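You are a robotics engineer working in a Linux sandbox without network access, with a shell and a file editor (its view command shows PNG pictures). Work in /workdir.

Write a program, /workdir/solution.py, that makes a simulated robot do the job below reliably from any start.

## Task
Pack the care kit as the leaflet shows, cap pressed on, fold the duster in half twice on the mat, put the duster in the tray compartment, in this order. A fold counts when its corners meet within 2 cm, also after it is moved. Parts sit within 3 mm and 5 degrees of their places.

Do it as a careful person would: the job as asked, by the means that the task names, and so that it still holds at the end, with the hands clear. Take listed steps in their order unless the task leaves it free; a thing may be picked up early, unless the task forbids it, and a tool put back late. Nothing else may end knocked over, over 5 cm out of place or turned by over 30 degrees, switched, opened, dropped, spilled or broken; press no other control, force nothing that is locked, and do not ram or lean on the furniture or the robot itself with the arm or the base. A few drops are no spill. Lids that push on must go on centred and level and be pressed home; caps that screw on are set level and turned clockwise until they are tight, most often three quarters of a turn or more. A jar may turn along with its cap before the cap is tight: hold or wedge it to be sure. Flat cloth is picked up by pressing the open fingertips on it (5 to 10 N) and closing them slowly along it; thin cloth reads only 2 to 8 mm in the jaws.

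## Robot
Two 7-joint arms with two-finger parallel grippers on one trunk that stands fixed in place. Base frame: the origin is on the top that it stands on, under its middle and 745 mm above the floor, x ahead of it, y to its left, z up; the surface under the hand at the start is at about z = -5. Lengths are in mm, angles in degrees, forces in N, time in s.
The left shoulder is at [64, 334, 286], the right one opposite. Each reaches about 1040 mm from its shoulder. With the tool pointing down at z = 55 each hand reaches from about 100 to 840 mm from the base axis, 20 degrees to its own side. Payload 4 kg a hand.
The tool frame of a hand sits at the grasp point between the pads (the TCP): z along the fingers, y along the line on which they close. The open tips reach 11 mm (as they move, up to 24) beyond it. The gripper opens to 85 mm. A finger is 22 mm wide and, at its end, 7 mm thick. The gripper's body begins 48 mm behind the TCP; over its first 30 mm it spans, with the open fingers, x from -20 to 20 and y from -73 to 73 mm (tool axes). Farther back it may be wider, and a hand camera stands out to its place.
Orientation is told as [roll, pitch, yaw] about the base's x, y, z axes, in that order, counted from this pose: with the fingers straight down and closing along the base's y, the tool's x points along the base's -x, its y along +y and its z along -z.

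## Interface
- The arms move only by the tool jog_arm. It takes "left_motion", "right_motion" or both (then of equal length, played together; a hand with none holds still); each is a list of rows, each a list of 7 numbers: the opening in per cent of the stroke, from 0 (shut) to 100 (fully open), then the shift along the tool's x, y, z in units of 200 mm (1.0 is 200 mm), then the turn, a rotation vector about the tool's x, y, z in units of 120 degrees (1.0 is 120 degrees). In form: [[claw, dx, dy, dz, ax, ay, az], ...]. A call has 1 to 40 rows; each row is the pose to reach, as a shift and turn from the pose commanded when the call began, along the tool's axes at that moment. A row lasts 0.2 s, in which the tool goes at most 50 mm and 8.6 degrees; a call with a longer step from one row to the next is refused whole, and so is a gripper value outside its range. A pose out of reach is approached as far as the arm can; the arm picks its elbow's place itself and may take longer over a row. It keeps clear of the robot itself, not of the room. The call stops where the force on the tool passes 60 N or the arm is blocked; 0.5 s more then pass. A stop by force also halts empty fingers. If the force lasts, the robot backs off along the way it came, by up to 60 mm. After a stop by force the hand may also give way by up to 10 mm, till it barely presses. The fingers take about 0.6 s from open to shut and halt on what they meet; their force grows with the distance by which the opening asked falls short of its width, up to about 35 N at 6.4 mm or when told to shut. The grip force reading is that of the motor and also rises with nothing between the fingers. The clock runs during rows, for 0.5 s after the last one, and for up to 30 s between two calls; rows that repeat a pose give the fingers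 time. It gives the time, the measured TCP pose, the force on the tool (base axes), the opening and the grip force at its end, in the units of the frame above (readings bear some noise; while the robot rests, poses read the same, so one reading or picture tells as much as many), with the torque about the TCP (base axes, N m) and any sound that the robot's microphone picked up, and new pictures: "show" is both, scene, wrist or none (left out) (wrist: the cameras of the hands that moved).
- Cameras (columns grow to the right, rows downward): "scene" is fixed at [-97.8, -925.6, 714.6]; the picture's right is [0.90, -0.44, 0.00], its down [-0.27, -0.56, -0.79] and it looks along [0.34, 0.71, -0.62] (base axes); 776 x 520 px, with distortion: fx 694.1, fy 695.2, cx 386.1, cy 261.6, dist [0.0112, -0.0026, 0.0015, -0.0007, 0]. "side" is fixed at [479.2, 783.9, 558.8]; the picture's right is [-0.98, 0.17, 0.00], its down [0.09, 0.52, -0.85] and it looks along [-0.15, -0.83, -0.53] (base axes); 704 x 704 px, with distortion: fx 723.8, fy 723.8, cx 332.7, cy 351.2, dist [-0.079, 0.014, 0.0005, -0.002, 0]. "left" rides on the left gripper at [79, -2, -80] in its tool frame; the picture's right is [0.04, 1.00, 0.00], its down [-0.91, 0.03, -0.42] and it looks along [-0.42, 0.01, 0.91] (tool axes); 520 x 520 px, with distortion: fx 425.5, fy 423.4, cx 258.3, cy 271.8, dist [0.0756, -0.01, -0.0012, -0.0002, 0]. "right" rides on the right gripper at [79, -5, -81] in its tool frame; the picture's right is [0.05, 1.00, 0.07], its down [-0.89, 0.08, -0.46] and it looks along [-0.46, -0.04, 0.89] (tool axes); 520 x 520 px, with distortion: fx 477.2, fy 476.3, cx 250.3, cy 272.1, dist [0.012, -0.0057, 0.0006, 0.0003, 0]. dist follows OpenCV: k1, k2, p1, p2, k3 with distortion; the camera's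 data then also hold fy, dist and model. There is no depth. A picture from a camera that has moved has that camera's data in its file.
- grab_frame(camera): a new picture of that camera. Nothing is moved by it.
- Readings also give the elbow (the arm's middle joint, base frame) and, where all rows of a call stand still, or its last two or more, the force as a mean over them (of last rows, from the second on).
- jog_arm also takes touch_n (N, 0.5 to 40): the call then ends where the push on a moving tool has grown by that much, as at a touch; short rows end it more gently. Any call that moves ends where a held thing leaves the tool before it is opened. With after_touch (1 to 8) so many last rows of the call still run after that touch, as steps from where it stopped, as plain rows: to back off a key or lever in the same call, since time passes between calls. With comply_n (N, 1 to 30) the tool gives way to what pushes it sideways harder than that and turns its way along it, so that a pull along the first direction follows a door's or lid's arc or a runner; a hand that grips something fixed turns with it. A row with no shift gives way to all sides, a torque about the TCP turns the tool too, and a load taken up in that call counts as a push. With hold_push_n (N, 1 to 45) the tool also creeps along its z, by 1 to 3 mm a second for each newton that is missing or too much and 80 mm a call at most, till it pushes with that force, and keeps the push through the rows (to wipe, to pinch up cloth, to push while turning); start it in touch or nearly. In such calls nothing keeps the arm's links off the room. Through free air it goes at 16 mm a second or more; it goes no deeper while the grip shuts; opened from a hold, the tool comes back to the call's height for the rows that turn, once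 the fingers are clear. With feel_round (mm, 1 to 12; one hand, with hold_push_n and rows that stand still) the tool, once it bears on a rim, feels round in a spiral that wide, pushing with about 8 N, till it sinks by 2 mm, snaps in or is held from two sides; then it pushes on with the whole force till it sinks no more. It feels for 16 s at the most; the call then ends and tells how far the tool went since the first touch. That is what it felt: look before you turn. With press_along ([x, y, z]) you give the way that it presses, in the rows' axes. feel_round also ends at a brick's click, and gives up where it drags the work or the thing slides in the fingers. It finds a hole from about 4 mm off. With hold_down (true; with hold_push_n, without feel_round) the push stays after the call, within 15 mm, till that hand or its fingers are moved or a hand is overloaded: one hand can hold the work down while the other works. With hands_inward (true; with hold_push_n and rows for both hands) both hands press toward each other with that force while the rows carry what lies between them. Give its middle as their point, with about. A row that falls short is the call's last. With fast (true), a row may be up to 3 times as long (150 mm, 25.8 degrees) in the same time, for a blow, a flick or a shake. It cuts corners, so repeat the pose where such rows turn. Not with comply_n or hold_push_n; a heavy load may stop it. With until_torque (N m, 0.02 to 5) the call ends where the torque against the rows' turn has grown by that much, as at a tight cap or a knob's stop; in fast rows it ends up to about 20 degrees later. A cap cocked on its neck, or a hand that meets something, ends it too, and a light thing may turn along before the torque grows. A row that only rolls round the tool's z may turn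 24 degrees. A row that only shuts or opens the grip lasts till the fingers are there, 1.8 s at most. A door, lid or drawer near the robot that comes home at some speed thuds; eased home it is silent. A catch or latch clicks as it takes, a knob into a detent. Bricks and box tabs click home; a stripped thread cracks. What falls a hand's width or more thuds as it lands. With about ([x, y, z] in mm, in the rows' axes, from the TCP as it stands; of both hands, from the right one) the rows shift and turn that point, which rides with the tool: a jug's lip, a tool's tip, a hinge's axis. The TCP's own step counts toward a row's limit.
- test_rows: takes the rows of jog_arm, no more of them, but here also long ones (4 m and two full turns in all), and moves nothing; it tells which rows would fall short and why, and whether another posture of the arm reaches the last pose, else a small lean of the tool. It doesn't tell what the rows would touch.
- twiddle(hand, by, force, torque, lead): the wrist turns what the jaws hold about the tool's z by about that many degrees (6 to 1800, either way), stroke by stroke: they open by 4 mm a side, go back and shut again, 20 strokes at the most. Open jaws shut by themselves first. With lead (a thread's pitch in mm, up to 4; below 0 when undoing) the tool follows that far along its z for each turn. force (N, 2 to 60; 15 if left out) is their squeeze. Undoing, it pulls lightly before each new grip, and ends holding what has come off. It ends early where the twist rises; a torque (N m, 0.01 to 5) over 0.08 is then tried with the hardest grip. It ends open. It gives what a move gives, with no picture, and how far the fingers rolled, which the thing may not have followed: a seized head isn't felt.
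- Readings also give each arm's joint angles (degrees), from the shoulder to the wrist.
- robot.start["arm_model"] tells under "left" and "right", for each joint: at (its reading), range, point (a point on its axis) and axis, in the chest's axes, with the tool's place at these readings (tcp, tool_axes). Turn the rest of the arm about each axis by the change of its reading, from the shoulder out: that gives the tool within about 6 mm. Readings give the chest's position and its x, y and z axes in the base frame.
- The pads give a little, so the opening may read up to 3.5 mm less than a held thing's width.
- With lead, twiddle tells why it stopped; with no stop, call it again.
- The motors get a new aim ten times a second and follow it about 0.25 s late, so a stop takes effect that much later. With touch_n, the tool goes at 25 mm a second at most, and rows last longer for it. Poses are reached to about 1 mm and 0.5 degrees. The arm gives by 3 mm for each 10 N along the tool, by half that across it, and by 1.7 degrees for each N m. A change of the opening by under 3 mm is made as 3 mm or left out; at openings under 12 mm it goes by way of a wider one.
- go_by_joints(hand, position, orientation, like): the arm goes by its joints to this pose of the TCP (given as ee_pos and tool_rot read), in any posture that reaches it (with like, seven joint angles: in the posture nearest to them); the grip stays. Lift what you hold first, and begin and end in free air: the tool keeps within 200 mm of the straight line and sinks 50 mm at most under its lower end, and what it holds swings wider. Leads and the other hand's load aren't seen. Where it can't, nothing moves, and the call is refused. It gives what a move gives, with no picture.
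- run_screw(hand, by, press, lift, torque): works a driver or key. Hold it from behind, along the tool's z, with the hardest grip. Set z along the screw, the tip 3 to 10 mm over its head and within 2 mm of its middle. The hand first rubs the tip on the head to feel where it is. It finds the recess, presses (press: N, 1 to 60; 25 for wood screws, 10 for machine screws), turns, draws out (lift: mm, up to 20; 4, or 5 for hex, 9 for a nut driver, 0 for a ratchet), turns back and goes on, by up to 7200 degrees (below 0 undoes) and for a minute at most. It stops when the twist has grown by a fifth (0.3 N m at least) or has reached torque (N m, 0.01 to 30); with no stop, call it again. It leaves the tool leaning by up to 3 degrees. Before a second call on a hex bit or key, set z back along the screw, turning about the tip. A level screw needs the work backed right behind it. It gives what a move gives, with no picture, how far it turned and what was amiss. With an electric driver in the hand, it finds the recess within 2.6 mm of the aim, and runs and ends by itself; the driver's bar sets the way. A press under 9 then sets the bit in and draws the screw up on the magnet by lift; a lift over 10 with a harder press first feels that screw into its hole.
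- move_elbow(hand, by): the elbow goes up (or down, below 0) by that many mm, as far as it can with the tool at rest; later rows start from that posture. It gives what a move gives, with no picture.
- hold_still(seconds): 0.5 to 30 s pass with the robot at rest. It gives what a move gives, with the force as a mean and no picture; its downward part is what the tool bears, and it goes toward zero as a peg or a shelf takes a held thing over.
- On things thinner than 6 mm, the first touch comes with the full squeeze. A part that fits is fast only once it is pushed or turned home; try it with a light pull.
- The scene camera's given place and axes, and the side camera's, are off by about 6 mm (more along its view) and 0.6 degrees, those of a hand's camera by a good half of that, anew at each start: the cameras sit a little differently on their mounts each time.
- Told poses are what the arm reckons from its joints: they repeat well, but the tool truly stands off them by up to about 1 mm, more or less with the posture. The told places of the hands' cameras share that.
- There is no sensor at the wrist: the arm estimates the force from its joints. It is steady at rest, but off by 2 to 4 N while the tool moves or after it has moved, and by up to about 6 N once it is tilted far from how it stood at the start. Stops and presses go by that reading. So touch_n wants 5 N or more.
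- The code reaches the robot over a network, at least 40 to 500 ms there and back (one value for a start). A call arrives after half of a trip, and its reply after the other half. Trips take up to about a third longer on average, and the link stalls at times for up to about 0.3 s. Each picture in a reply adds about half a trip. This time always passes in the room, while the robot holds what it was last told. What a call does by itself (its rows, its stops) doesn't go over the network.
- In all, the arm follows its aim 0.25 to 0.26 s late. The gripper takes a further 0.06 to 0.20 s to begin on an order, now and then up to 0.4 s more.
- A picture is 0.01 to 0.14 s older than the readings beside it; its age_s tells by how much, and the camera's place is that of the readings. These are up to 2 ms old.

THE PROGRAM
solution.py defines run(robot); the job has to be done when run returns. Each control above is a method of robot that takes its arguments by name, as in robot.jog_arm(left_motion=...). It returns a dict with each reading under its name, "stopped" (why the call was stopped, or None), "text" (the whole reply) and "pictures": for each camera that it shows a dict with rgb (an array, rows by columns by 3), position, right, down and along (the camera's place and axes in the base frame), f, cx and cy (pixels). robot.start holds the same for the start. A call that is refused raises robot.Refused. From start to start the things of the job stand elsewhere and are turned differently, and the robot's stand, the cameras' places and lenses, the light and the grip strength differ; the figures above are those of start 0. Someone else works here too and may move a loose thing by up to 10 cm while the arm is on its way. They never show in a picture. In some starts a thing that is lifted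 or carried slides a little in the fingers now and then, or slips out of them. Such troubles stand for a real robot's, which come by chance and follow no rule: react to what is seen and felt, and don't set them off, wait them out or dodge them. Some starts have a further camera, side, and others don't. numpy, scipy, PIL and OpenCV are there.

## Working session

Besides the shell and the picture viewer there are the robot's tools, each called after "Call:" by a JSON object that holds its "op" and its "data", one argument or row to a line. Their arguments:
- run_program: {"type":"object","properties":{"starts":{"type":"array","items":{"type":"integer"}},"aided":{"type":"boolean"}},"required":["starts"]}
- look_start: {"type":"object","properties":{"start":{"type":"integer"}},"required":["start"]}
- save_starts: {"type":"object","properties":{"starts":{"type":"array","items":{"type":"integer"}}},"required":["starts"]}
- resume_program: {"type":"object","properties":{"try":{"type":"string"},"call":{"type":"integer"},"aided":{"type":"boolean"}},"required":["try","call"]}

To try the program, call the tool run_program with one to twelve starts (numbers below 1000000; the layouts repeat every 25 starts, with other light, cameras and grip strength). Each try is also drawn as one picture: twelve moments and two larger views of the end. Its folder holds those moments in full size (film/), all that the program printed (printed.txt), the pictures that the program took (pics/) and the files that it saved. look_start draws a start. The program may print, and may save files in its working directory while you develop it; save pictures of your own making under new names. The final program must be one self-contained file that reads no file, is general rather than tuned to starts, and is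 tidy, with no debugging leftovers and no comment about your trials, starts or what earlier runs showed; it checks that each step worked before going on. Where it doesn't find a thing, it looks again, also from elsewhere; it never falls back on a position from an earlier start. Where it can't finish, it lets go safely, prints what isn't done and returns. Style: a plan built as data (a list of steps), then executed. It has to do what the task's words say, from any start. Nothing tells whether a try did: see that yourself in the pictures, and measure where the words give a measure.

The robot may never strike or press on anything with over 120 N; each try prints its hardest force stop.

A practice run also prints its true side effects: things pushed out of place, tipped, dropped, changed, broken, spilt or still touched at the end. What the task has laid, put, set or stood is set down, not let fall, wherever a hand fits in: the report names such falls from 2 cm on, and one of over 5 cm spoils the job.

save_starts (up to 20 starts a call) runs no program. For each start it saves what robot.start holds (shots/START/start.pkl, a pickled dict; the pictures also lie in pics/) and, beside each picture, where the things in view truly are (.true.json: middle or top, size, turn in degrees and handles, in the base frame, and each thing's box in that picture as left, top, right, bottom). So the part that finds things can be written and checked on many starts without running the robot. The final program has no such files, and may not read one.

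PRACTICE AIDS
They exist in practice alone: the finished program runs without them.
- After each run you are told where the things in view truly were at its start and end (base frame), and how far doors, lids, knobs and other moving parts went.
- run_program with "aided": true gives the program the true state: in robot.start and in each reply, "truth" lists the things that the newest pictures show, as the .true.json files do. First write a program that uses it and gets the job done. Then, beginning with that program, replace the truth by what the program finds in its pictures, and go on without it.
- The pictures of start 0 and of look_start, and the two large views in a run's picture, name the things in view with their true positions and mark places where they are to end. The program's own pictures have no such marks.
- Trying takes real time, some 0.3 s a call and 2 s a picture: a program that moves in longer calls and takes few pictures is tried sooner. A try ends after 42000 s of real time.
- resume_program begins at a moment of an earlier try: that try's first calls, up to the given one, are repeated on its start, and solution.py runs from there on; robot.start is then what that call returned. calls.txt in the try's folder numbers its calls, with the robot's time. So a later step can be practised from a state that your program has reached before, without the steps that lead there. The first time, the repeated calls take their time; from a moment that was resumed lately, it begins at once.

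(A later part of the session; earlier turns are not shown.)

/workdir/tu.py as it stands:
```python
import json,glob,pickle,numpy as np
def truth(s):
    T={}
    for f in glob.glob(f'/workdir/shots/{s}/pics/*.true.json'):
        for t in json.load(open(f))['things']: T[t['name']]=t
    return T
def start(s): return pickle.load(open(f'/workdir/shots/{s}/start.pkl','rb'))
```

```bash
cd /workdir && cat src/a_base.py src/b_arm.py
```

```text
"""Pack the care kit, fold the duster twice on the mat and lay it in the tray's compartment.

Lengths are in mm, angles in degrees and forces in N. The frames of the tray and of the mat have
x pointing away from the robot, y to its left and z up.
"""
from contextlib import suppress
from dataclasses import dataclass, replace
from functools import cached_property, lru_cache
from itertools import islice, permutations, product

import cv2
import numpy as np
from scipy.optimize import linear_sum_assignment
from scipy.spatial.transform import Rotation

X, Y, Z = np.eye(3)
FINGERS_DOWN = np.diag([-1.0, 1.0, -1.0])


class Trouble(Exception):
    """A step did not work out."""


# ---------------------------------------------------------------------------------------------
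# Geometry
# ---------------------------------------------------------------------------------------------

def norm(vector):
    return np.linalg.norm(vector, axis=-1)


def unit(vector):
    return vector / np.maximum(norm(vector), 1e-9)[..., None]


def level(vector):
    return vector * [1, 1, 0]


def bearing(vector):
    return np.degrees(np.arctan2(vector[1], vector[0]))


def wrap(angle, period=360):
    return (angle + period / 2) % period - period / 2


def sin(angle):
    return np.sin(np.radians(angle))


def cos(angle):
    return np.cos(np.radians(angle))


def spin(rotation_vector):
    return cv2.Rodrigues(np.radians(np.asarray(rotation_vector, float)))[0]


def spin_of(axes):
    return Rotation.from_matrix(axes).as_rotvec(degrees=True)


def hand_axes(yaw, pitch=0.0):
    """Tool axes with the fingers down, tipped about their closing line (camera up if above 0)."""
    return spin(yaw * Z) @ spin(pitch * Y) @ FINGERS_DOWN


@dataclass(frozen=True)
class Pose:
    """A frame: its origin and, as columns, its axes."""
    at: np.ndarray
    axes: np.ndarray

    def __matmul__(self, other):
        return Pose(self.out(other.at), self.axes @ other.axes)

    def __add__(self, shift):
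        return Pose(self.at + shift, self.axes)

    def out(self, points):
        return np.asarray(points, float) @ self.axes.T + self.at

    def into(self, points):
        return (points - self.at) @ self.axes

    def inverse(self):
        return Pose(-self.at @ self.axes, self.axes.T)

    def turned(self, rotation_vector):
        return Pose(self.at, spin(rotation_vector) @ self.axes)

    def toward(self, other, share):
        return Pose(self.at + share * (other.at - self.at),
                    self.axes @ spin(share * spin_of(self.axes.T @ other.axes)))

    @property
    def yaw(self):
        return bearing(self.axes[:, 0])


def upright(at, yaw=0.0):
    return Pose(np.asarray(at, float), spin(yaw * Z))


@dataclass(frozen=True)
class Block:
    """A box that the hands keep clear of; its edges along z are rounded."""
    pose: Pose
    low: tuple
    high: tuple
    rounding: float = 0.0

    @cached_property
    def top(self):
        return self.pose.out(list(product(*zip(self.low, self.high))))[:, 2].max()

    def distance(self, points):
        local = self.pose.into(points)
        beyond = np.maximum(self.low - local, local - self.high)
        across = beyond[..., :2] + self.rounding
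        side = norm(np.maximum(across, 0)) + np.minimum(across.max(-1), 0) - self.rounding
        end = beyond[..., 2]
        return np.hypot(np.maximum(side, 0), np.maximum(end, 0)) + np.minimum(np.maximum(side, end), 0)


def pillar(at, radius, bottom, top):
    return Block(upright(level(at)), (-radius, -radius, bottom), (radius, radius, top), radius)


def box_skin(low, high, spacing):
    """Points on the faces of a box."""
    ticks = [np.linspace(a, b, int(np.ceil((b - a) / spacing)) + 1) for a, b in zip(low, high)]
    grid = np.stack(np.meshgrid(*ticks), -1).reshape(-1, 3)
    return grid[(np.isclose(grid, low) | np.isclose(grid, high)).any(1)]


def ring(radius, height, count):
    angles = (np.arange(count) + 0.5) * 360 / count
    return np.c_[radius * cos(angles), radius * sin(angles), np.full(count, height)]


# ---------------------------------------------------------------------------------------------
# The arms
# ---------------------------------------------------------------------------------------------

STROKE = 85.0
PAD_HALF_WIDTH = 11.0
LINK_RADIUS = 46.0


def tip_reach(gap):
    """How far the fingertips stand beyond the TCP; they swing on a linkage."""
    return np.sqrt(57.1 ** 2 - (gap / 2 - 5) ** 2) - 32.6


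def finger_boxes(gap):
    """Pad, back and knuckle of both fingers, each as its low and high corner in the tool frame."""
    inner, tip = gap / 2, tip_reach(gap)
    boxes = [((-11, inner, tip - 40), (11, inner + 7.5, tip)),
             ((-11, inner + 7, tip - 40), (11, inner + 14, tip - 6)),
             ((-16, inner, tip - 70), (16, inner + 31, tip - 39))]
    return boxes + [((a[0], -b[1], a[2]), (b[0], -a[1], b[2])) for a, b in boxes]


@lru_cache(None)
def hand_skin(gap):
    """Points on the fingers, linkage, palm, counterweight, cameras and wrist, in the tool frame."""
    linkage = 64 + gap / 8
    boxes = [((-10, -linkage, -90), (10, linkage, -50)), ((-20, -42, -100), (20, 42, -48)),
             ((-55, -16, -119), (-30, 16, -82)), ((63, -13, -115), (97, 13, -83)),
             ((35, -46, -165), (80, 46, -142))]
    return np.vstack([box_skin(*box, 8) for box in finger_boxes(gap)]
                     + [box_skin(*box, 16) for box in boxes]
                     + [ring(39 if z > -260 else 55, z, 14) for z in range(-100, -350, -20)])


class Arm:
    """One arm: its readings, and its kinematics with the elbow straight above the reach."""

    def __init__(self, body, name):
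        self.body, self.name = body, name
        model = body.reply["arm_model"][name]
        points = np.array(model["point"]) + body.reply["chest position"]
        self.shoulder = level(points[0]) + points[1, 2] * Z
        self.upper, self.fore = norm(points[3] - points[1]), norm(points[5] - points[3])
        self.hand = norm(np.subtract(model["tcp"], model["point"][5]))
        self.sense = np.sign(model["axis"][0][2])
        self.limits = np.array(model["range"])
        self.aim = self.pose
        self.aim_gap = min(self.gap, STROKE)
        self.load = np.empty((0, 3))
        self.camera_error = upright(np.zeros(3))
        self.mount = self.pose.inverse() @ self.look().camera

    def reading(self, key):
        return np.array(self.body.reply[f"{self.name}_{key}"], float)

    @property
    def pose(self):
        turn = Rotation.from_euler("xyz", self.reading("tool_rot"), degrees=True)
        return Pose(self.reading("ee_pos"), turn.as_matrix() @ FINGERS_DOWN)

    @property
    def gap(self):
        return float(self.reading("finger_gap"))

    @property
    def holds_something(self):
        return self.aim_gap == 0 and self.gap > 0.7

    def joints_for(self, pose):
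        wrist = pose.at - self.hand * pose.axes[:, 2] - self.shoulder
        stretch = (wrist @ wrist - self.upper ** 2 - self.fore ** 2) / (2 * self.upper * self.fore)
        elbow = np.degrees(np.arccos(np.clip(stretch, -1, 1)))
        lift = bearing([wrist[2], norm(wrist[:2])]) - bearing(
            [self.upper + self.fore * cos(elbow), self.fore * sin(elbow)])
        rest = (spin(bearing(wrist) * Z) @ spin((lift + elbow) * Y)).T @ pose.axes * [-1, -1, 1]
        twist = wrap(bearing(rest[:, 2]), 180)
        rest = spin(-twist * Z) @ rest
        bend, roll = bearing([rest[2, 2], rest[0, 2]]), bearing([rest[1, 1], rest[1, 0]])
        return np.array([self.sense * bearing(wrist), lift, 0, elbow,
                         -self.sense * twist, bend, -self.sense * roll])

    def pose_for(self, joints):
        twists = joints[::2] * self.sense * [1, -1, -1, -1]
        at, axes = self.shoulder, np.eye(3)
        for twist, bend, length in zip(twists, joints[1::2], (self.upper, self.fore, self.hand)):
            axes = axes @ spin(twist * Z) @ spin(bend * Y)
            at = at + length * axes[:, 2]
        return Pose(at, axes @ spin(twists[3] * Z) * [-1, -1, 1])

    def links(self, joints):
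        """Points along the middle of the upper arm and the forearm."""
        upper, fore = (spin(self.sense * joints[0] * Z) @ spin(bend * Y) @ Z for bend in np.cumsum(joints[[1, 3]]))
        shares = np.linspace(0, 1, 10)[1:, None]
        return self.shoulder + np.vstack([shares * self.upper * upper, self.upper * upper + shares * self.fore * fore])

    def slack(self, pose):
        """Degrees left to the nearest joint limit; a nearly straight elbow counts as one."""
        joints = self.joints_for(pose)
        return min((joints - self.limits[:, 0]).min(), (self.limits[:, 1] - joints).min(),
                   (joints[3] - 14) / 2)

    def move(self, *waypoints, **options):
        return self.body.move({self: waypoints}, **options)

    def set_gap(self, gap, rows=2):
        self.move((self.aim, gap), rows=rows, dwell=1)

    def settle(self, pose):
        """Go to a pose nearby and take out what the joints' friction leaves over."""
        for _ in range(4):
            self.aim = self.pose
            self.move(pose, step=20, dwell=1)
            self.check()
            if norm(self.pose.at - pose.at) < 0.3:
                break

    def swing(self, pose):
        """Go to a pose by the joints, in the planned posture."""
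        angles = Rotation.from_matrix(pose.axes @ FINGERS_DOWN).as_euler("xyz", degrees=True)
        reply = self.body.call("go_by_joints", hand=self.name, position=pose.at.tolist(),
                               orientation=angles.tolist(), like=self.joints_for(pose).tolist())
        self.aim = self.pose if reply["stopped"] else pose
        self.check()

    def check(self):
        if self.body.reply["stopped"]:
            raise Trouble(f"the {self.name} arm was stopped: {self.body.reply['stopped']}")

    def clearance(self, poses, blocks, gap=None, load=None):
        """The least distance from the hand and its load, at these poses, to the blocks."""
        skin = np.vstack([hand_skin(round(self.aim_gap if gap is None else gap)),
                          self.load if load is None else load])
        points = np.vstack([pose.out(skin) for pose in poses])
        coarse = points[::12]
        near = [block for block in blocks if block.distance(coarse).min() < 90]
        return min([block.distance(points).min() for block in near], default=50.0)

    def raised(self, pose, height, radius, straight):
        """The pose moved up to a height and out from the arm's column, where it is short of them."""
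        outward = level(pose.at - self.shoulder)
        return Pose(pose.at + max(0, height - pose.at[2]) * Z + max(0, radius - norm(outward)) * unit(outward),
                    hand_axes(bearing(pose.axes[:, 1]) - 90) if straight else pose.axes)

    def sweep(self, start, end):
        """The tool's poses while the joints go evenly from one set of angles to another."""
        count = int(np.abs((end - start) * [3, 3, 2, 3, 1, 2, 0.8]).max() / 6) + 3
        return [self.pose_for(joints) for joints in np.linspace(start, end, count)]

    def route(self, goal, blocks):
        """The lowest chain of joint moves to the goal that stays clear of the blocks."""
        start, here = self.pose, self.reading("joint angles")
        wanted = min(20, self.clearance([start, goal], blocks) - 2)
        floor = min(start.at[2], goal.at[2])
        routes = []
        for straight, rise, radius in product((False, True), (0, 40, 80, 130, 200, 280), (0, 180, 320)):
            first, last = (self.raised(pose, floor + rise, radius, straight) for pose in (start, goal))
            routes.append([first, last])
        for rise in (0, 80, 160):
            first, last = (self.raised(pose, floor + rise, 0, False) for pose in (start, goal))
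            for a, b in permutations(map(self.joints_for, (first, last))):
                routes.append([first, self.pose_for(np.r_[a[0], b[1:]]), last])
        best, widest = None, min(3, wanted)
        for vias in routes:
            route = [via for via in vias if min(norm(via.at - start.at), norm(via.at - goal.at)) > 5] + [goal]
            if any(self.slack(via) < 0 for via in route[:-1]):
                continue
            stops = [here] + [self.joints_for(pose) for pose in route]
            room = self.clearance([pose for a, b in zip(stops, stops[1:]) for pose in self.sweep(a, b)], blocks)
            if room >= wanted:
                return route
            if room > widest:
                best, widest = route, room
        if best is None:
            raise Trouble(f"the {self.name} arm has no clear way")
        return best

    def travel(self, goal, blocks):
        """Go to a pose by a clear way; a load is carried slowly."""
        for pose in self.route(goal, blocks):
            if len(self.load):
                if self.move(*self.sweep(self.joints_for(self.aim), self.joints_for(pose))[1:], step=22):
                    continue
                self.check()
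            self.swing(pose)

    def look(self):
        return View(self, self.body.robot.grab_frame(camera=self.name)["pictures"][self.name])

    def blocks(self):
        """Its hand, cameras and links, for the other arm to keep clear of."""
        return [Block(self.pose, (-45, -75, -330), (45, 75, -45), 30), Block(self.pose, (-16, -60, -45), (16, 60, 25)),
                Block(self.pose, (-55, -46, -165), (97, 46, -83)),
                *(pillar(point, LINK_RADIUS, point[2] - LINK_RADIUS, point[2] + LINK_RADIUS)
                  for point in self.links(self.joints_for(self.pose))[1::2])]


class Body:
    """The robot: both arms, their cameras and the latest readings."""

    def __init__(self, robot):
        self.robot, self.reply = robot, robot.start
        self.left, self.right = Arm(self, "left"), Arm(self, "right")

    def call(self, control, **arguments):
        try:
            self.reply = getattr(self.robot, control)(**arguments)
        except self.robot.Refused as refusal:
            raise Trouble(f"{control} was refused: {refusal}") from None
        return self.reply

    def move(self, paths, step=40.0, rows=1, dwell=0, **options):
        """Lead hands together along straight lines through waypoints: poses or (pose, gap) pairs.

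        Each leg takes at least so many rows, of at most one step each. Tells whether all were run.
        """
        tracks = {arm: [(arm.aim, arm.aim_gap)] for arm in paths}
        for ends in zip(*paths.values()):
            legs = [(track, *track[-1], *(end if isinstance(end, tuple) else (end, track[-1][1])))
                    for track, end in zip(tracks.values(), ends)]
            count = int(np.ceil(max(max(rows, norm(b.at - a.at) / step, norm(spin_of(a.axes.T @ b.axes)) / 8)
                                    for _, a, _, b, _ in legs)))
            for track, a, gap_a, b, gap_b in legs:
                track += [(a.toward(b, share), gap_a + share * (gap_b - gap_a))
                          for share in np.arange(1, count + 1) / count]
        tracks = {arm: track[1:] + track[-1:] * dwell for arm, track in tracks.items()}
        for first in range(0, max(map(len, tracks.values())), 40):
            motions = {}
            for arm, track in tracks.items():
                batch, back = track[first:first + 40], arm.aim.inverse()
                motions[f"{arm.name}_motion"] = [
                    np.r_[np.clip(100 * gap / STROKE, 0, 100), (back @ pose).at / 200,
                          spin_of((back @ pose).axes) / 120].tolist() for pose, gap in batch]
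                arm.aim, arm.aim_gap = batch[-1]
            reply = self.call("jog_arm", **motions, **options)
            cut_short = bool(reply["stopped"]) or "out of reach" in reply["text"]
            if cut_short or "hold_push_n" in options:
                for arm in paths:
                    arm.aim = arm.pose
            if cut_short:
                return False
        return True

    def blocks(self, table):
        """The robot's own columns, foot plates, shoulders and middle post."""
        blocks = [pillar(np.zeros(3), 47, table, 400), Block(upright(np.zeros(3)), (-80, -25, 60), (80, 25, 135))]
        for arm in (self.left, self.right):
            blocks += [pillar(arm.shoulder, 48, table, 330), pillar(arm.shoulder, 75, 190, 335),
                       Block(upright(level(arm.shoulder)), (-56, -56, table), (56, 56, 1))]
        return blocks
```

```bash
cd /workdir && cat src/d_things.py src/e_bench.py
```

```text
# ---------------------------------------------------------------------------------------------
# The things of the job
# ---------------------------------------------------------------------------------------------

@dataclass(frozen=True, eq=False)
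class Part:
    """A part of the kit, with its seat in the tray. Its frame is in the middle of its foot."""
    name: str
    shape: object
    seat: Pose
    depth: float      # how far it goes into its seat
    overlap: float    # how far down from its top the fingers reach
    tone: tuple
    faint: float = 0  # the share of its outline that hardly shows

    @property
    def middle(self):
        return self.shape.height / 2 * Z

    @property
    def skin(self):
        return self.shape.skin

    def block(self, pose):
        x, y = self.shape.half
        return Block(pose, (-x, -y, 0), (x, y, self.shape.height), 0 if self.shape.rough else x)

    def turned(self, pose, rotation_vector):
        """The pose turned about the part's middle, in the part's own axes."""
        return pose @ Pose(self.middle, spin(rotation_vector)) @ upright(-self.middle)

    def propped(self, pose, angle):
        """The pose, either way round, tipped by an angle about one end or the other, but not into the ground."""
        poses = [start @ Pose(end, spin(turn)) @ upright(-end) for start in (pose, self.turned(pose, 180 * Y))
                 for end in (0 * Z, 2 * self.middle) for turn in ring(angle, 0, 6)]
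        return [each for each in poses if each.out(self.middle)[2] > pose.out(self.middle)[2] - 3]

    def rest(self, spot, axes):
        """Its pose with these axes, resting on a level surface with its middle above the spot."""
        pose = Pose(-level(axes @ self.middle), axes)
        return pose + spot + -pose.out(self.skin)[:, 2].min() * Z

    def rests(self, floor, fallen, coarse=False):
        """The poses in which it may stand, or also lie, on a level surface at the origin."""
        if self.shape.rough:
            turns = product([0 * X, 90 * X, 90 * Y] if fallen else [0 * X], range(0, 180, 20 if coarse else 12))
        else:
            turns = [(0 * X, 0)] + [(90 * Y, yaw) for yaw in range(0, 360, 20 if coarse else 6) if fallen]
            turns += [(180 * X, 0)] if fallen and self.shape.height < 2 * self.shape.half[0] else []
        return [self.rest(floor * Z, spin(yaw * Z) @ spin(tip)) for tip, yaw in turns]

    def tone_miss(self, pose, views):
        core = np.vstack([self.middle + share * (self.skin - self.middle) for share in (0.3, 0.7)])
        return tone_miss(self.tone, pose.out(core), views)


STICK = Round([(6, 0), (7, 1), (7, 58), (6, 60)], [(7, 1), (6.1, 60)])
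TIN = Part("wax tin", Round([(24, 0), (25, 1.2), (25, 27), (24, 28)], [(25, 1.2), (24.3, 27.8), (20.2, 28)]),
           upright([-66, 60, -14]), 14, 16, (0.0, 0.2, 0.15))
CORK = Part("cork block", Speckled((22.5, 15), 34), upright([-56, -3, -18], 90), 18, 18, (0.12, 0.15, 0.75))
BOTTLE = Part("oil bottle", Round([(15, 0), (15.4, 1.2), (15.4, 59), (16, 60), (9, 72), (7.8, 72.1), (7.8, 83), (7, 84)],
                                  [(15.6, 1.4), (16, 60), (9, 72), (7.4, 83.7)]),
              upright([-60, -66, -24]), 24, 52, (0.37, -0.55, 0.3), 0.08)
CAP = Part("bottle cap", Round([(11.5, 0), (11.5, 16), (10.5, 17)], [(8.3, 0), (11.5, 0), (10.9, 16.7)]),
           BOTTLE.seat + 72 * Z, 12, 13, (0.0, 0.5, 0.1))
WHITE = Part("white wax stick", STICK, upright([-130, -69, -24]), 24, 28, (0.03, 0.3, 0.15))
WALNUT = Part("walnut wax stick", STICK, upright([-130, -23, -24]), 24, 28, (0.18, -0.9, 0.3))
BEECH = Part("beech wax stick", STICK, upright([-130, 23, -24]), 24, 28, (0.25, -0.05, 0.2))
BRUSH = Part("wax brush", Round([(7, 0), (7.8, 1), (7.8, 54), (8.2, 70), (9.5, 84), (7, 90)],
                                [(7.8, 1), (8.1, 54.5), (8.4, 70.2), (7.1, 90)]),
             upright([-130, 69, -24]), 24, 55, (0.25, -0.3, 0.2), 0.08)
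LOOSE, RACKED = (TIN, CORK, BOTTLE, CAP), (WHITE, WALNUT, BEECH, BRUSH)
EITHER_END_UP = (CORK, WHITE, WALNUT, BEECH)

TRAY_HALF, TRAY_HEIGHT = (168, 100), 30
COMPARTMENT_MIDDLE, COMPARTMENT_HALF, COMPARTMENT_DEPTH = (70, 0), (90, 92), 24
TRAY = Flat(rectangle_outline(0, 0, *TRAY_HALF, 12), rectangle_outline(*COMPARTMENT_MIDDLE, *COMPARTMENT_HALF, 12),
            rectangle_outline(*CORK.seat.at[:2], 15.5, 23, 6),
            *(circle_outline(*part.seat.at[:2], 0, radius, round(8 + radius / 1.5)) for part, radius in
              ((TIN, 25.4), (BOTTLE, 16.5), (WHITE, 7.5), (WALNUT, 7.5), (BEECH, 7.5), (BRUSH, 8.5))))
RACK_HALF, RACK_HEIGHT, RACK_HOLES, RACK_DEPTH = (100, 19), 18, (-75, -25, 25, 75), 14
RACK_TONE = (0.0, -0.3, 0.25)
RACK = Flat(rectangle_outline(0, 0, *RACK_HALF, 5))
MAT_HALF, MAT_HEIGHT = (175, 190), 3
MAT = Flat(rectangle_outline(0, 0, *MAT_HALF, 12))
LEAFLET_HALF, LEAFLET_RISE, LEAFLET_DEPTH = 210, np.array([138, 0, 262]), 200
LEAFLET = Flat(line_outline(-LEAFLET_HALF * Y, LEAFLET_HALF * Y, 7),
               *(line_outline(side * Y, side * Y + LEAFLET_RISE / 25, 2) for side in (-LEAFLET_HALF, LEAFLET_HALF)))
DUSTER_HALF, DUSTER_SHORT_HALF, FOLDED = 139, 135, 138


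def stripe(start, end, spacing=12):
    """Both edges of one of the duster's red lines."""
    aside = 2.15 * np.cross(Z, unit(np.subtract(end, start)))
    return joined(line_outline(start + side * aside, end + side * aside, spacing, margin=5) for side in (-1, 1))


class Face(Flat):
    """The upper face of the duster: its hems and lines, spots between the lines, and a fringe of spots beside it."""

    def __init__(self, name, xs, ys, outlines, fringe):
        super().__init__(*outlines)
        self.name = name
        self.spots = np.vstack([ring(20, 0, 4) + middle for middle in product(xs, ys, [0])])
        self.fringe = np.vstack([line_outline((*a, 0), (*b, 0), 15)[0] for a, b in zip(fringe, fringe[1:])])


def yellowness(points, views):
    """The log of green over blue at each point that shows."""
    colours = np.vstack([sample(view.soft, view.project(points))[view.sees(points)] for view in views]) + 15
    return np.log(colours[:, 1] / colours[:, 2])


def cover(points, views, tone=None):
    """The share of the points that are as yellow as the tone or, without one, as the best of them."""
    yellow = yellowness(points, views)
    return np.mean(yellow > (tone or np.quantile(yellow, 0.75)) - 0.3) if len(yellow) else 0


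DUSTER = Face("open duster", (-105, -35, 35, 105), (-105, -35, 35, 105),
              [rectangle_outline(0, 0, DUSTER_HALF, DUSTER_SHORT_HALF, 9),
               *(stripe((x, -DUSTER_SHORT_HALF, 0), (x, DUSTER_SHORT_HALF, 0)) for x in (-70, 0, 70))],
              [(-161, -161), (-161, 161), (161, 161)])
# Once the duster is folded, its frame is at its near left corner.
STRIP = Face("duster folded once", (35, 100), (-35, -105, -160),
             [line_outline(0 * X, 110 * X, 6), line_outline(0 * Y, -190 * Y, 8), stripe((70, 0, 0), (70, -190, 0)),
              *(stripe((0, y, 0), (110, y, 0)) for y in (-70, -140))],
             [(-22, -170), (-22, 22), (158, 22), (158, -170)])
CROSS_LINE = Flat(stripe(-55 * X, 55 * X, 3))
SQUARE = Face("duster folded twice", (35, 100), (-35, -100),
              [line_outline(0 * X, 100 * X, 6), line_outline(0 * Y, -100 * Y, 6),
               stripe((70, 0, 0), (70, -110, 0)), stripe((0, -70, 0), (110, -70, 0))],
              [(-22, -156), (-22, 22), (156, 22), (156, -156), (-22, -156)])


# ---------------------------------------------------------------------------------------------
# Finding things
# ---------------------------------------------------------------------------------------------

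NOMINAL_TABLE = -5.0
LIKELY = 0.42
WIDE = (14, 9, 6, 4, 3)
OVERVIEW = ((-20, 430), (20, 430), (56, 530))
SWEEP = ((95, 170), (30, 170), (15, 400), (8, 630), (-22, 630), (-20, 400),
         (-30, 170), (-55, 400), (-52, 630), (-90, 400), (-90, 170))


class Bench:
    """What is known of the work on the table, and the ways to look at it."""

    def __init__(self, robot):
        self.body = Body(robot)
        self.left, self.right = self.body.left, self.body.right
        self.tray = self.mat = self.rack = self.leaflet = self.cloth = self.cloth_tone = None
        self.places, self.last_near, self.packed = {}, {}, []
        self.searching, self.tray_moved = True, False

    @property
    def table(self):
        return NOMINAL_TABLE if self.tray is None else self.tray.at[2] - TRAY_HEIGHT

    def ground(self):
        """The table and the low things on which a part can rest."""
        blocks = [Block(upright(self.table * Z), (-2e3, -2e3, -500), (2e3, 2e3, 0))]
        for pose, (x, y) in ((self.mat, MAT_HALF), (self.rack, RACK_HALF)):
            blocks += [] if pose is None else [Block(pose, (-x, -y, -40), (x, y, 0))]
        if self.tray is not None:
            (x, y), (length, width) = TRAY_HALF, COMPARTMENT_HALF
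            near, far = COMPARTMENT_MIDDLE[0] - length, COMPARTMENT_MIDDLE[0] + length
            blocks += [Block(self.tray, (x0, y0, -40), (x1, y1, top)) for x0, y0, x1, y1, top in (
                (-x, -y, near, y, 0), (far, -y, x, y, 0), (-x, -y, x, -width, 0), (-x, width, x, y, 0),
                (-x, -y, x, y, -COMPARTMENT_DEPTH))]
        return blocks

    def floor_at(self, point):
        """The height of the ground under a point."""
        tops = [(block, block.pose.at[2] + block.high[2]) for block in self.ground()]
        return max(top for block, top in tops if block.distance(level(point) + (top - 1) * Z) < 0)

    def parts(self, *without):
        places = self.places | {part: self.tray @ part.seat for part in self.packed}
        return [part.block(pose) for part, pose in places.items() if part not in without]

    def room(self):
        """The robot's trunk, the leaning leaflet and all that is behind it."""
        blocks = self.body.blocks(self.table)
        if self.leaflet is not None:
            blocks += [Block(self.leaflet, (LEAFLET_DEPTH, -2e3, -500), (2e3, 2e3, 2e3))]
            blocks += [Block(self.leaflet, (LEAFLET_RISE[0] * step / 8, -LEAFLET_HALF, -40),
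                             (LEAFLET_DEPTH, LEAFLET_HALF, LEAFLET_RISE[2] * (step + 1) / 8)) for step in range(8)]
        return blocks

    def blocks(self, arm, *without):
        """All that an arm has to keep clear of. While a part is missing, it may stand anywhere."""
        other = self.left if arm is self.right else self.right
        unknown = [Block(upright(self.table * Z), (-2e3, -2e3, 0), (2e3, 2e3, 95))] if self.searching else []
        return self.ground() + self.parts(*without) + self.room() + other.blocks() + unknown

    def look_at(self, arm, target, distance, turn=0.0, pitch=20.0, part=None):
        """Take a picture of a point from as near to the wanted distance, turn and pitch as is safe."""
        blocks, screens = self.blocks(arm), self.parts(part) + self.room()
        changes = product((0, -40, 50, 110, 200), (0, -20, 20, -45, 45), (0, -10, 10, -20, 20, -32, 32))
        for farther, aside, tip in sorted(changes, key=lambda change: norm(np.divide(change, (60, 30, 12)))):
            axes = hand_axes(bearing(target - arm.shoulder) + 180 + turn + aside, pitch + tip)
            pose = Pose(target - axes @ arm.mount.out((distance + farther) * (Z - 0.08 * Y)), axes)
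            if arm.slack(pose) < 3 or arm.clearance([pose], blocks) < 22:
                continue
            sight = np.linspace(target, (pose @ arm.mount).at, 40)
            if part is None or all(block.distance(sight).min() > 3 for block in screens):
                arm.travel(pose, blocks)
                arm.move(pose)
                return [arm.look()]
        return []

    def look_around(self, spots, distance, offset):
        """Pictures of spots on the table, each given by its bearing and distance from the right arm."""
        foot = level(self.right.shoulder) + self.table * Z
        return [view for azimuth, radius in spots for view in self.look_at(
            self.right, foot + spin((azimuth + offset) * Z) @ X * radius, distance, pitch=min(25, radius / 14))]

    def find_tray(self, views):
        rests = [upright((self.table + TRAY_HEIGHT) * Z, yaw) for yaw in range(0, 360, 3)]
        guesses = seek(TRAY, rests, views, 400 * X, 620, 3)[:4]
        give = (10, 10, 10 if self.tray is None else 0, 0, 0, 3)
        self.tray = confirmed("tray", best_fit(TRAY, guesses, views, give, reaches=(10, 6, 4)), 0.5)
        self.tray_moved = False

    def calibrate(self, arm, views=()):
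        """Look at the tray from all round, and correct by it where the camera sits on the hand."""
        views = list(views)
        for distance, turn, pitch in ((360, 0, 10), (260, -80, 5), (260, 0, -15), (260, 80, 5)):
            views += self.look_at(arm, self.tray.out(-85 * X), distance, turn, pitch)
        self.tray = fit(TRAY, self.tray, views, (10, 10, 10, 0, 0, 3), self.parts(), (14, 10, 6, 3, 2),
                        camera_give=(3, 3, 3, 0.4, 0.4, 0.4))
        if support(TRAY, self.tray, views, self.parts()) < 0.6:
            arm.camera_error = upright(np.zeros(3))
            raise Trouble("the tray does not look right from near by")

    def find_mat(self, views):
        rests = [upright((self.table + MAT_HEIGHT) * Z, self.tray.yaw + turn) for turn in range(-44, 45, 2)]
        guesses = seek(MAT, rests, views, self.tray.at, 620, 3)[:4]
        self.mat = confirmed("mat", best_fit(MAT, guesses, views, (10, 10, 0, 0, 0, 3), reaches=(10, 6, 4)), 0.7)

    def find_leaflet(self, views):
        guesses = [guess for guess in seek(LEAFLET, [upright(self.table * Z, self.mat.yaw)], views, self.mat.at, 700, 3)
                   if 0 < self.mat.into(guess.at)[0] - MAT_HALF[0] < 120]
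        self.leaflet = confirmed("leaflet", best_fit(LEAFLET, guesses[:1], views, (10, 10, 0, 0, 0, 1)), 0.5)

    def find_rack(self, views):
        rests = [upright((self.table + RACK_HEIGHT) * Z, yaw) for yaw in range(0, 180, 3)]
        taken = self.ground()[1:] + self.room()
        guesses = (guess for guess in seek(RACK, rests, views, self.right.shoulder + 300 * X, 520, 2.5)[:200]
                   if all(block.distance(guess.out(RACK.points) - 16 * Z).min() > 3 for block in taken)
                   and tone_miss(RACK_TONE, guess.out(0.75 * RACK.points), views) < 0.9)
        self.rack = confirmed("rack", best_fit(RACK, islice(guesses, 3), views, (10, 10, 0, 0, 0, 3)), 0.4)

    def rack_holes(self):
        return [self.rack @ upright([hole, 0, -RACK_DEPTH]) for hole in RACK_HOLES]

    def read_rack(self):
        """See which part stands in which hole of the rack."""
        across = wrap(self.rack.yaw + 90 - bearing(self.rack.at - self.right.shoulder), 180)
        views = [view for turn in (across, across - np.copysign(150, across))
                 for view in self.look_at(self.right, self.rack.at + 20 * Z, 310, turn, 0)]
        self.rack = fit(RACK, self.rack, views, (3, 3, 0, 0, 0, 2), reaches=(5, 3))
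        table = [[self.judge(part, [hole], views, (1.5, 1.5, 0.5, 0, 0, 0))[0] for hole in self.rack_holes()]
                 for part in RACKED]
        order = linear_sum_assignment([[score for _, score in row] for row in table], maximize=True)[1]
        for part, row, hole in zip(RACKED, table, order):
            if row[hole][1] > LIKELY / 2:
                self.places[part] = row[hole][0]

    def is_free(self, point, *without):
        return all(block.distance(point) > 4 for block in self.parts(*without) + self.room())

    def screens(self, part):
        """What may hide a part."""
        return self.ground() + self.parts(part, BOTTLE if part is CAP else part) + self.body.blocks(self.table)

    def judge(self, part, guesses, views, give=None, reaches=(6, 4, 3)):
        """Fit guesses at a part's pose and score them by outline and colour, the best attested first.

        With no give named, the part only slides and turns on level ground.
        """
        screens, scored = self.screens(part), []
        for guess in guesses:
            up = abs(guess.axes[2])
            pose = fit(part.shape, guess, views, give or np.r_[5 - 4.8 * up, 8 * up], screens, reaches)
            found = hits(part.shape, pose, views, screens)
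            score = found.sum() / max(len(found), 30) + part.faint - 0.3 * part.tone_miss(pose, views) ** 2
            if abs(pose.axes[2, 2]) < 0.8:    # not in a hole, so no part of it can be below ground
                score -= max(np.mean(block.distance(pose.out(part.skin)) < -3) for block in self.ground())
            scored.append((score * len(found) ** 0.4, pose, score))
        return [each[1:] for each in sorted(scored, key=lambda each: -each[0])]

    def slots(self, part):
        """The poses that a part has if it stands in one of the holes that take it."""
        holes = [self.tray @ other.seat for other in (RACKED if part in RACKED else [part])]
        holes += self.rack_holes() if part in RACKED else []
        return [hole + rise * Z for hole in holes for rise in range(0, part.depth, 4)
                if part is CAP or self.is_free(hole.out(part.middle), part)]

    def sightings(self, part, views, middle, span, fallen, hints=()):
        """Where the views may show a part, with scores, best first."""
        guesses = list(hints)
        for floor in self.table + np.array([0, RACK_HEIGHT, TRAY_HEIGHT] if fallen else [0]):
            poses = seek(part.shape, part.rests(floor, fallen), views, middle, span)[:400]
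            rises = ((pose, self.floor_at(pose.out(part.middle)) - floor) for pose in poses
                     if self.is_free(pose.out(part.middle), part) and part.tone_miss(pose, views) < 1.3)
            guesses += islice((pose + rise * Z for pose, rise in rises if abs(rise) < 7), 8)
        guesses += [pose for pose in self.slots(part) if fallen and norm(level(pose.at - middle)) < span]
        scored = distinct(part, self.judge(part, guesses, views, reaches=WIDE))
        for count, angle in ((3, 18), (1, 10)) if fallen else ():
            guesses = [guess for pose, _ in scored[:count] for guess in part.propped(pose, angle)]
            scored += [(pose, score - 0.1) for pose, score in self.judge(part, guesses, views, (4, 4, 4, 9, 9, 9), WIDE)]
            scored = distinct(part, sorted(scored, key=lambda each: -each[1]))
        return scored

    def confirm(self, part, guess, fallen):
        """Look from two sides whether a part is about at this pose, and if so note just how it lies."""
        views = [view for turn in (-55, 55)
                 for view in self.look_at(self.right, guess.out(part.middle), 250, turn, -5, part)]
        if not views:
            return False
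        middle = guess.out(part.middle)
        hints = [rest + level(middle) for rest in part.rests(self.floor_at(middle), fallen, coarse=True)]
        pose, score = self.sightings(part, views, middle, 70, fallen, hints)[0]
        if score > LIKELY:
            self.places[part] = pose
        return score > LIKELY

    def lose(self, part, near):
        """Note that a part has to be looked for again, first round this place."""
        self.places.pop(part, None)
        self.last_near[part] = level(near) + self.table * Z

    def search(self, part):
        """Look for a part that may have fallen or been moved: first near by, then all over the table."""
        self.searching = True
        self.right.move((self.right.raised(self.right.aim, self.table + 140, 0, False), self.right.aim_gap))
        self.right.set_gap(STROKE)
        for views, middle, span in self.surveys(self.last_near.get(part)):
            for guess, score in self.sightings(part, views, middle, span, True)[:3]:
                if score > LIKELY / 3 and self.confirm(part, guess, True):
                    self.searching = False
                    return
        raise Trouble(f"the {part.name} was not found")

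    def surveys(self, near):
        """Sets of pictures, taken as they are asked for, each with the middle and span of what it covers."""
        if near is not None:
            yield [view for turn in (-70, 0, 70) for view in self.look_at(self.right, near, 420, turn, 14)], near, 230
        for offset in (0, 17):
            yield self.look_around(SWEEP + OVERVIEW[-1:], 440, offset), self.right.shoulder + 300 * X, 620


def distinct(part, scored):
    """The scored poses of a part, less those that lie close to an earlier one."""
    middles = [pose.out(part.middle) for pose, _ in scored]
    return [each for index, each in enumerate(scored) if all(norm(middles[index] - other) > 20 for other in middles[:index])]


def confirmed(name, scored, least):
    """The best of the scored poses, if it scores well enough."""
    if not scored or scored[0][1] < least:
        raise Trouble(f"the {name} was not found")
    return scored[0][0]


def find_furniture(bench, attempt):
    """Find the tray, the mat and the leaflet."""
    park(bench, bench.left)
    views = bench.look_around(OVERVIEW, 600, (0, -18, 14)[attempt % 3])
    bench.find_tray(views)
    bench.calibrate(bench.right, views)
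    bench.find_mat(views)
    bench.find_leaflet(views)


def find_parts(bench, attempt):
    """Find the rack and all the parts of the kit."""
    bench.rack, bench.places = None, {}
    views = bench.look_around(SWEEP, 440, (0, 17, -12)[attempt % 3])
    bench.find_rack(views)
    bench.read_rack()
    for part in LOOSE + RACKED:
        if part not in bench.places:
            sightings = bench.sightings(part, views, bench.right.shoulder + 300 * X, 520, False)
            if not any(score > LIKELY / 2 and bench.confirm(part, guess, False) for guess, score in sightings[:2]):
                bench.search(part)
                bench.searching = True
    bench.searching = False


def park(bench, arm):
    """Put a hand out of the way, high up by its own shoulder: on the outer side once that is known to be free."""
    blocks = bench.blocks(arm)
    for azimuth in np.sign(arm.shoulder[1]) * np.array([-20] if bench.leaflet is None else [70, 110, 30, -20]):
        pose = Pose(arm.shoulder + spin(azimuth * Z) @ X * 150 + 165 * Z, hand_axes(azimuth + 180))
        if arm.clearance([pose], blocks) > 45:
            break
    arm.travel(pose, blocks)
```

```bash
cd /workdir && cat dev/cx.py dev/y.py; cat mk.sh; cat ct.py
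```

```text
def corners(b,arm=None):
    (arm or b.right).look(); return np.array(TRUTH['duster']['own_corners'])
def spread(C): return round(max(norm(p-q) for p in C for q in C))
def rep(b,name,frame,arm=None):
    C=corners(b,arm); D=frame.into(C)
    log('REP >',name,spread(C) if spread(C)<200 else '',str(np.round(D-(D.mean(0) if spread(C)<200 else 0)).astype(int).tolist()).replace(' ',''),'top',round(TRUTH['duster']['top_z']-b.mat.at[2])); return C
OV=OB=None; _os=overlap_seen
def overlap_seen(b): G_['OB']=b; G_['OV']=_os(b); return OV
_lo=lay_off
def lay_off(H,line,gap,*a):
    if gap==13: log('REP > overlap',OV,_os(OB),'lean',round(np.degrees(np.arccos(line.axes[2,2]))))
    _lo(H,line,gap,*a)
I_=lambda a:str(np.round(a).astype(int).tolist()).replace(' ','')
_fc=find_cloth
def find_cloth(b,face,d):
    was=b.cloth; v=_fc(b,face,d); o=[]
    if TRUTH: C=np.array(TRUTH['duster']['own_corners']); o=[spread(C) if spread(C)<150 else '',I_(b.cloth.into(C)[:,:2])]
    log('REP >',face.name[-5:],*o,'d',I_(was.into(b.cloth.at)[:2]),'s%.2f y%.2f/%.2f'%(support(face,b.cloth,v),np.median(yellowness(b.cloth.out(face.spots),v)),np.quantile(yellowness(b.cloth.out(face.fringe),v),.85)),*NOTE); NOTE.clear(); return v
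NOTE=[]
_pinch=pinch
def pinch(H,l): n=Body.n; _pinch(H,l); NOTE.extend(['pinch',Body.n-n]+[h.arm.gap for h in H])
_take=Scoop.take
def take(s,h,fr): _take(s,h,fr); h.arm.look(); NOTE.extend(['scoop',h.arm.gap])
Scoop.take=take
#!/bin/bash
# mk.sh files... : builds solution.py with the arm model embedded (for resumes)
cd /workdir; cat "$@" > solution.py
python3 - <<'F'
import pickle,sys; sys.path.insert(0,'/workdir')
from tu import *
open('/workdir/solution.py','a').write('AM=%r\n'%pickle.dumps(start(0)['arm_model']).hex())
F
python3 /workdir/lint.py
import sys,glob,re,numpy as np
for r in sys.argv[1:]:
  for d in sorted(glob.glob(f'runs/{r}_*'),key=lambda d:int(d.split('start')[1])):
    T=open(d+'/log.txt').read(); L=[l for l in T.split('\n') if l.startswith('REP >')]
    C=lambda k:[np.array(eval(re.search(r'\[\[.*?\]\]',l).group())) for l in L if k in l and '[[' in l]
    o,t=C(' once'),C('twice'); g=re.findall(r'scoop (?:um\S+ )?([\d.]+)',' '.join(L)); s=re.findall(r'twice (\d+)',' '.join(L))
    f=lambda c:'in%s out%s'%(tuple((c[1]-c[0]).tolist()),tuple((c[2]-c[3]).tolist()))
    print(d[5:].replace('_start',':'),''.join(re.findall(r'REP > (?:V|overlap) (.*)',T)).replace("'",''),'end',o and (o[0][1:3,1]).tolist(),'|',t and f(t[0]),'g',*g,'|',len(t)>1 and f(t[-1]),'S',*s,*[l[7:70] for l in T.split('\n') if l.startswith(('REP !!','REP CRASH'))][:1])
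```

```bash
cd /workdir && python3 ct.py 078; cat dev/hooks.py dev/hooks2.py dev/y.py | cut -c1-220; cat dev/x.py dev/r7.py
```

```text
078:53 -0.9 11.7 lean 15 end [-266, -268] | in(-2, 14) out(10, 16) g 2.4 2.9 | in(2, 7) out(-18, -20) S 19 35
078:54 -1.9 4.5 lean 25 end [-269, -268] | in(2, -1) out(-3, -1) g 2.0 0.0 0.0 3.6 | in(-1, -32) out(-2, -26) S 7 11 13 34 put the duster in the compartment: the fingers do not hold the 
078:55 4.7 5.1 lean 5 end [-268, -269] | in(1, 4) out(1, 2) g 2.0 12.0 | in(1, 1) out(-4, -12) S 6 17
078:56 -3 -3 lean 25 end [-264, -268] | in(-2, 16) out(3, 22) g 12.9 3.5 | in(-2, 4) out(1, 11) S 24 12
078:57 -1.4 5.9 lean 20 end [-270, -270] | in(3, 6) out(4, 5) g 2.0 6.4 | in(1, 2) out(1, 1) S 8 6
078:58 4.9 6.2 lean 10 end [-268, -271] | in(1, 6) out(3, 8) g 2.0 4.0 | in(2, 2) out(-5, -12) S 10 20 pack the wax tin: the right arm was stopped: stopped in row 5 (
078:61  end [] | [] g | False S pack the oil bottle: the right arm was stopped: stopped in row 
078:62 -3.0 6.9 lean 25 end [-270, -270] | in(3, 4) out(3, 5) g 2.5 12.3 | in(5, 2) out(5, -1) S 7 7
078:65 -4.0 7.4 lean 25 end [-269, -269] | in(-1, 6) out(-1, 4) g 2.3 6.5 | in(-4, -1) out(-4, -3) S 7 7
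078:66 -0.9 7.4 lean 25 end [-268, -270] | in(1, 0) out(-1, 4) g 2.0 2.7 | in(0, -1) out(-32, -26) S 11 47
078:67 -1.6 6.8 lean 15 end [-268, -269] | in(-1, 1) out(0, 4) g 2.1 11.2 | in(0, 0) out(-2, -4) S 8 6
078:69 -3 -3 lean 10 end [-267, -273] | in(0, 12) out(4, 18) g 2.0 3.6 | in(-1, 2) out(2, 5) S 19 10 fold the duster in half: go_by_joints was refused: it found no 

# ---- dev hooks
import pickle, time
_LOG=open('log.txt','w')
def log(*a): _LOG.write(' '.join(str(np.round(x,1).tolist()) if isinstance(x,(np.ndarray,float)) else str(x) for x in a)+'\n'); _LOG.flush()
TRUTH={}
_call=Body.call
def _logged(self,control,**k):
    try: r=_call(self,control,**k)
    except Trouble as e: log('REFUSED',e); raise
    Body.n=getattr(Body,'n',0)+1
    extra=[l[:200] for l in r['text'].split('\n') if not l.startswith(('left_','right_','chest','t:','picture')) and 'joints allow' not in l]
    for h in ('left','right'):
        if h+'_motion' in k or k.get('hand')==h:
            log('#%d t%.1f'%(Body.n,r['t']),control[:3],h[0],{a:b for a,b in k.items() if a in('touch_n','hold_push_n','feel_round','comply_n')} or '',r[h+'_ee_pos'],r[h+'_tool_rot'],'F',r[h+'_force'],'gap',r[h+'_finger_
    return r
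Body.call=_logged
class Spy:
    def __init__(s,r):
        s._r=r
        if 'arm_model' not in r.start: r.start['arm_model']=pickle.loads(bytes.fromhex(AM))
        for t in r.start.get('truth',[]): TRUTH[t['name']]=t
    def __getattr__(s,k): return getattr(s._r,k)
    def grab_frame(s,camera):
        r=s._r.grab_frame(camera=camera); Body.n=getattr(Body,'n',0)+1
        for t in r.get('truth',[]):
            o=TRUTH.get(t['name']); TRUTH[t['name']]=t
        Spy.last=r
        log('#%d PIC'%Body.n,camera,getattr(Spy,'tag',''))
        return r

import builtins, traceback, sys
DATA=[]; TN={p:('small wax tin' if p is TIN else p.name) for p in LOOSE+RACKED}
def print(*a): log('REP !!',*[str(x)[:230] for x in a])
def _stack(): return '/'.join(f.name for f in traceback.extract_stack()[:-2] if f.name not in('<module>','run','carry_out','_run','w','_look','<genexpr>','look_at','_co','_judge') and 'solution' in f.filename)
def _look(self):
    Spy.tag=_stack(); p=self.body.robot.grab_frame(camera=self.name)['pictures'][self.name]
    DATA.append(dict(tag=Spy.tag,n=Body.n,pic={**p,'rgb':cv2.imencode('.png',p['rgb'])[1]},truth=Spy.last.get('truth'),hand=self.name,cam=(self.camera_error.at,self.camera_error.axes),
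        reply={k:v for k,v in self.body.reply.items() if k.startswith(('left_','right_'))}))
    return View(self,p)
Arm.look=_look
def terr(part,pose):
    t=TRUTH.get(TN[part])
    return (pose.out(part.middle)-t['centre'],'tilt',round(np.degrees(np.arccos(np.clip(pose.axes[2,2],-1,1)))),t['tilt']) if t else (pose.out(part.middle),'tilt',round(np.degrees(np.arccos(np.clip(pose.axes[2,2],-1,1)))
def trace(o,name,f):
    g=o[name] if isinstance(o,dict) else getattr(o,name)
    def w(*a,**k):
        t=time.process_time(); r=g(*a,**k); log('TR',name,*f(r,*a,**k),'(%.1fs)'%(time.process_time()-t)); return r
    o.__setitem__(name,w) if isinstance(o,dict) else setattr(o,name,w)
G_=globals()
trace(Bench,'judge',lambda r,b,p,*a,**k:(_stack().split('/')[-2:],p.name,[round(float(x[1]),2) for x in r[:3]],*(terr(p,r[0][0]) if r else ())))
trace(G_,'plan_transfer',lambda r,b,p,*a:(p.name,)+((r.cost,'pitch',round(np.degrees(np.arctan2(r.grip.axes[2,0],-r.grip.axes[2,2])))) if r else (None,)))
trace(G_,'grip_seen',lambda r,p,g,v,*a:(p.name,(g@r.inverse()).at,spin_of((g@r.inverse()).axes),round(support(p.shape,v.tool@r.inverse(),[v]),2)*100,*terr(p,v.tool@r.inverse())))
trace(G_,'proud_by',lambda r,b,p:(p.name,r,TRUTH and TRUTH[TN[p]]['foot_top_z'][0]-TRUTH['wooden tray']['foot_top_z'][1]-p.seat.at[2]))
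def _P(p): return None if p is None else (p.at,p.axes)
def dump_state(b):
    return dict(n=Body.n,**{k:_P(getattr(b,k)) for k in('tray','mat','rack','leaflet')},places={p.name:_P(q) for p,q in b.places.items()},packed=[p.name for p in b.packed],cam=[_P(b.left.camera_error),_P(b.right.camera_e
def load_state(b,s):
    N={p.name:p for p in TN}
    for k in('tray','mat','rack','leaflet'): setattr(b,k,s[k] and Pose(*s[k]))
    b.places={N[k]:Pose(*v) for k,v in s['places'].items()}; b.packed=[N[k] for k in s['packed']]; b.searching=s['searching']
    b.left.camera_error,b.right.camera_error=[Pose(*c) for c in s['cam']]
STATES={}
_carry=carry_out
def _co(b,step):
    STATES[step.name]=dump_state(b); log('REP STEP',step.name,'#%d'%Body.n); return _carry(b,step)
carry_out=_co
_run=run
def run(robot):
    try: _run(Spy(robot))
    except Exception: log('REP CRASH',traceback.format_exc()[-900:])
    finally: pickle.dump(DATA,open('data.pkl','wb')); pickle.dump(STATES,open('states.pkl','wb')); log('REP END')
I_=lambda a:str(np.round(a).astype(int).tolist()).replace(' ','')
_fc=find_cloth
def find_cloth(b,face,d):
    was=b.cloth; v=_fc(b,face,d); o=[]
    if TRUTH: C=np.array(TRUTH['duster']['own_corners']); o=[spread(C) if spread(C)<150 else '',I_(b.cloth.into(C)[:,:2])]
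    log('REP >',face.name[-5:],*o,'d',I_(was.into(b.cloth.at)[:2]),'s%.2f y%.2f/%.2f'%(support(face,b.cloth,v),np.median(yellowness(b.cloth.out(face.spots),v)),np.quantile(yellowness(b.cloth.out(face.fringe),v),.85)),*NO
NOTE=[]
_pinch=pinch
def pinch(H,l): n=Body.n; _pinch(H,l); NOTE.extend(['pinch',Body.n-n]+[h.arm.gap for h in H])
_take=Scoop.take
def take(s,h,fr): _take(s,h,fr); h.arm.look(); NOTE.extend(['scoop',h.arm.gap])
Scoop.take=take
I_=lambda a:str(np.round(a).astype(int).tolist()).replace(' ','')
TC=lambda:np.array(TRUTH['duster']['own_corners'])
def cloth_bench(b,attempt=0):
    G_['B_']=b; truth_bench(b); T=b.tray
    if 'DRY' not in G_: b.calibrate(b.right); b.mat=b.mat+(b.tray.at[2]-T.at[2])*Z; log('REP > tray',T.into(b.tray.at))
    b.packed=list(TN); G_['V']=VARS.get(sid(b.body.robot),{}); G_.update(V); log('REP > V',*V.items())
_fc=find_cloth
def find_cloth(b,face,d):
    if 'DRY' in G_:
        if face is DUSTER: C=TC(); b.cloth=upright(C.mean(0),b.mat.yaw+wrap(bearing(C[3]-C[0])-b.mat.yaw,90))
        park(b,b.left); return b.look_at(b.right,b.cloth.at,d,35,10)
    was=b.cloth; v=_fc(b,face,d); C=TC()
    log('REP >',face.name[-5:],spread(C) if spread(C)<150 else '',I_(b.cloth.into(C)[:,:2]),'d',I_(was.into(b.cloth.at)[:2]),'s%.2f c%.2f f%.2f'%(support(face,b.cloth,v),cover(b.cloth.out(face.spots),v,b.cloth_tone),cover(b.cloth.out(face.fringe),v,b.cloth_tone or 9))); return v
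def check_unmoved(b,face):
    v=[b.right.look()]; p=fit(face,b.cloth,v,(3,3,2,0,0,1),reaches=(8,5,3),pivot=b.cloth.into(b.right.pose.at)); G_['UM']='um%.2f/%d'%(support(face,p,v),len(hits(face,p,v)))
_pinch=pinch
def pinch(H,l): _pinch(H,l); log('REP > pinch',UM,*[(h.place,h.arm.gap) for h in H])
_take=Scoop.take
def take(s,h,fr):
    _take(s,h,fr); h.arm.look(); log('REP > scoop',UM,h.arm.gap)
Scoop.take=take
PLAN=[Step('bench',cloth_bench)]+[replace(s,attempts=1) for s in PLAN if 'duster' in s.name or 'fold' in s.name]
VARS={}
def exp(bench,a):
    bench.cloth = hem_by_rim(bench) @ upright([-3, DUSTER_HALF, 5])
    v=find_cloth(bench,SQUARE,330); bench.cloth_tone=np.median(yellowness(bench.cloth.out(SQUARE.spots), v))
PLAN=[Step('exp',exp,(),1)]+PLAN[-3:]
```

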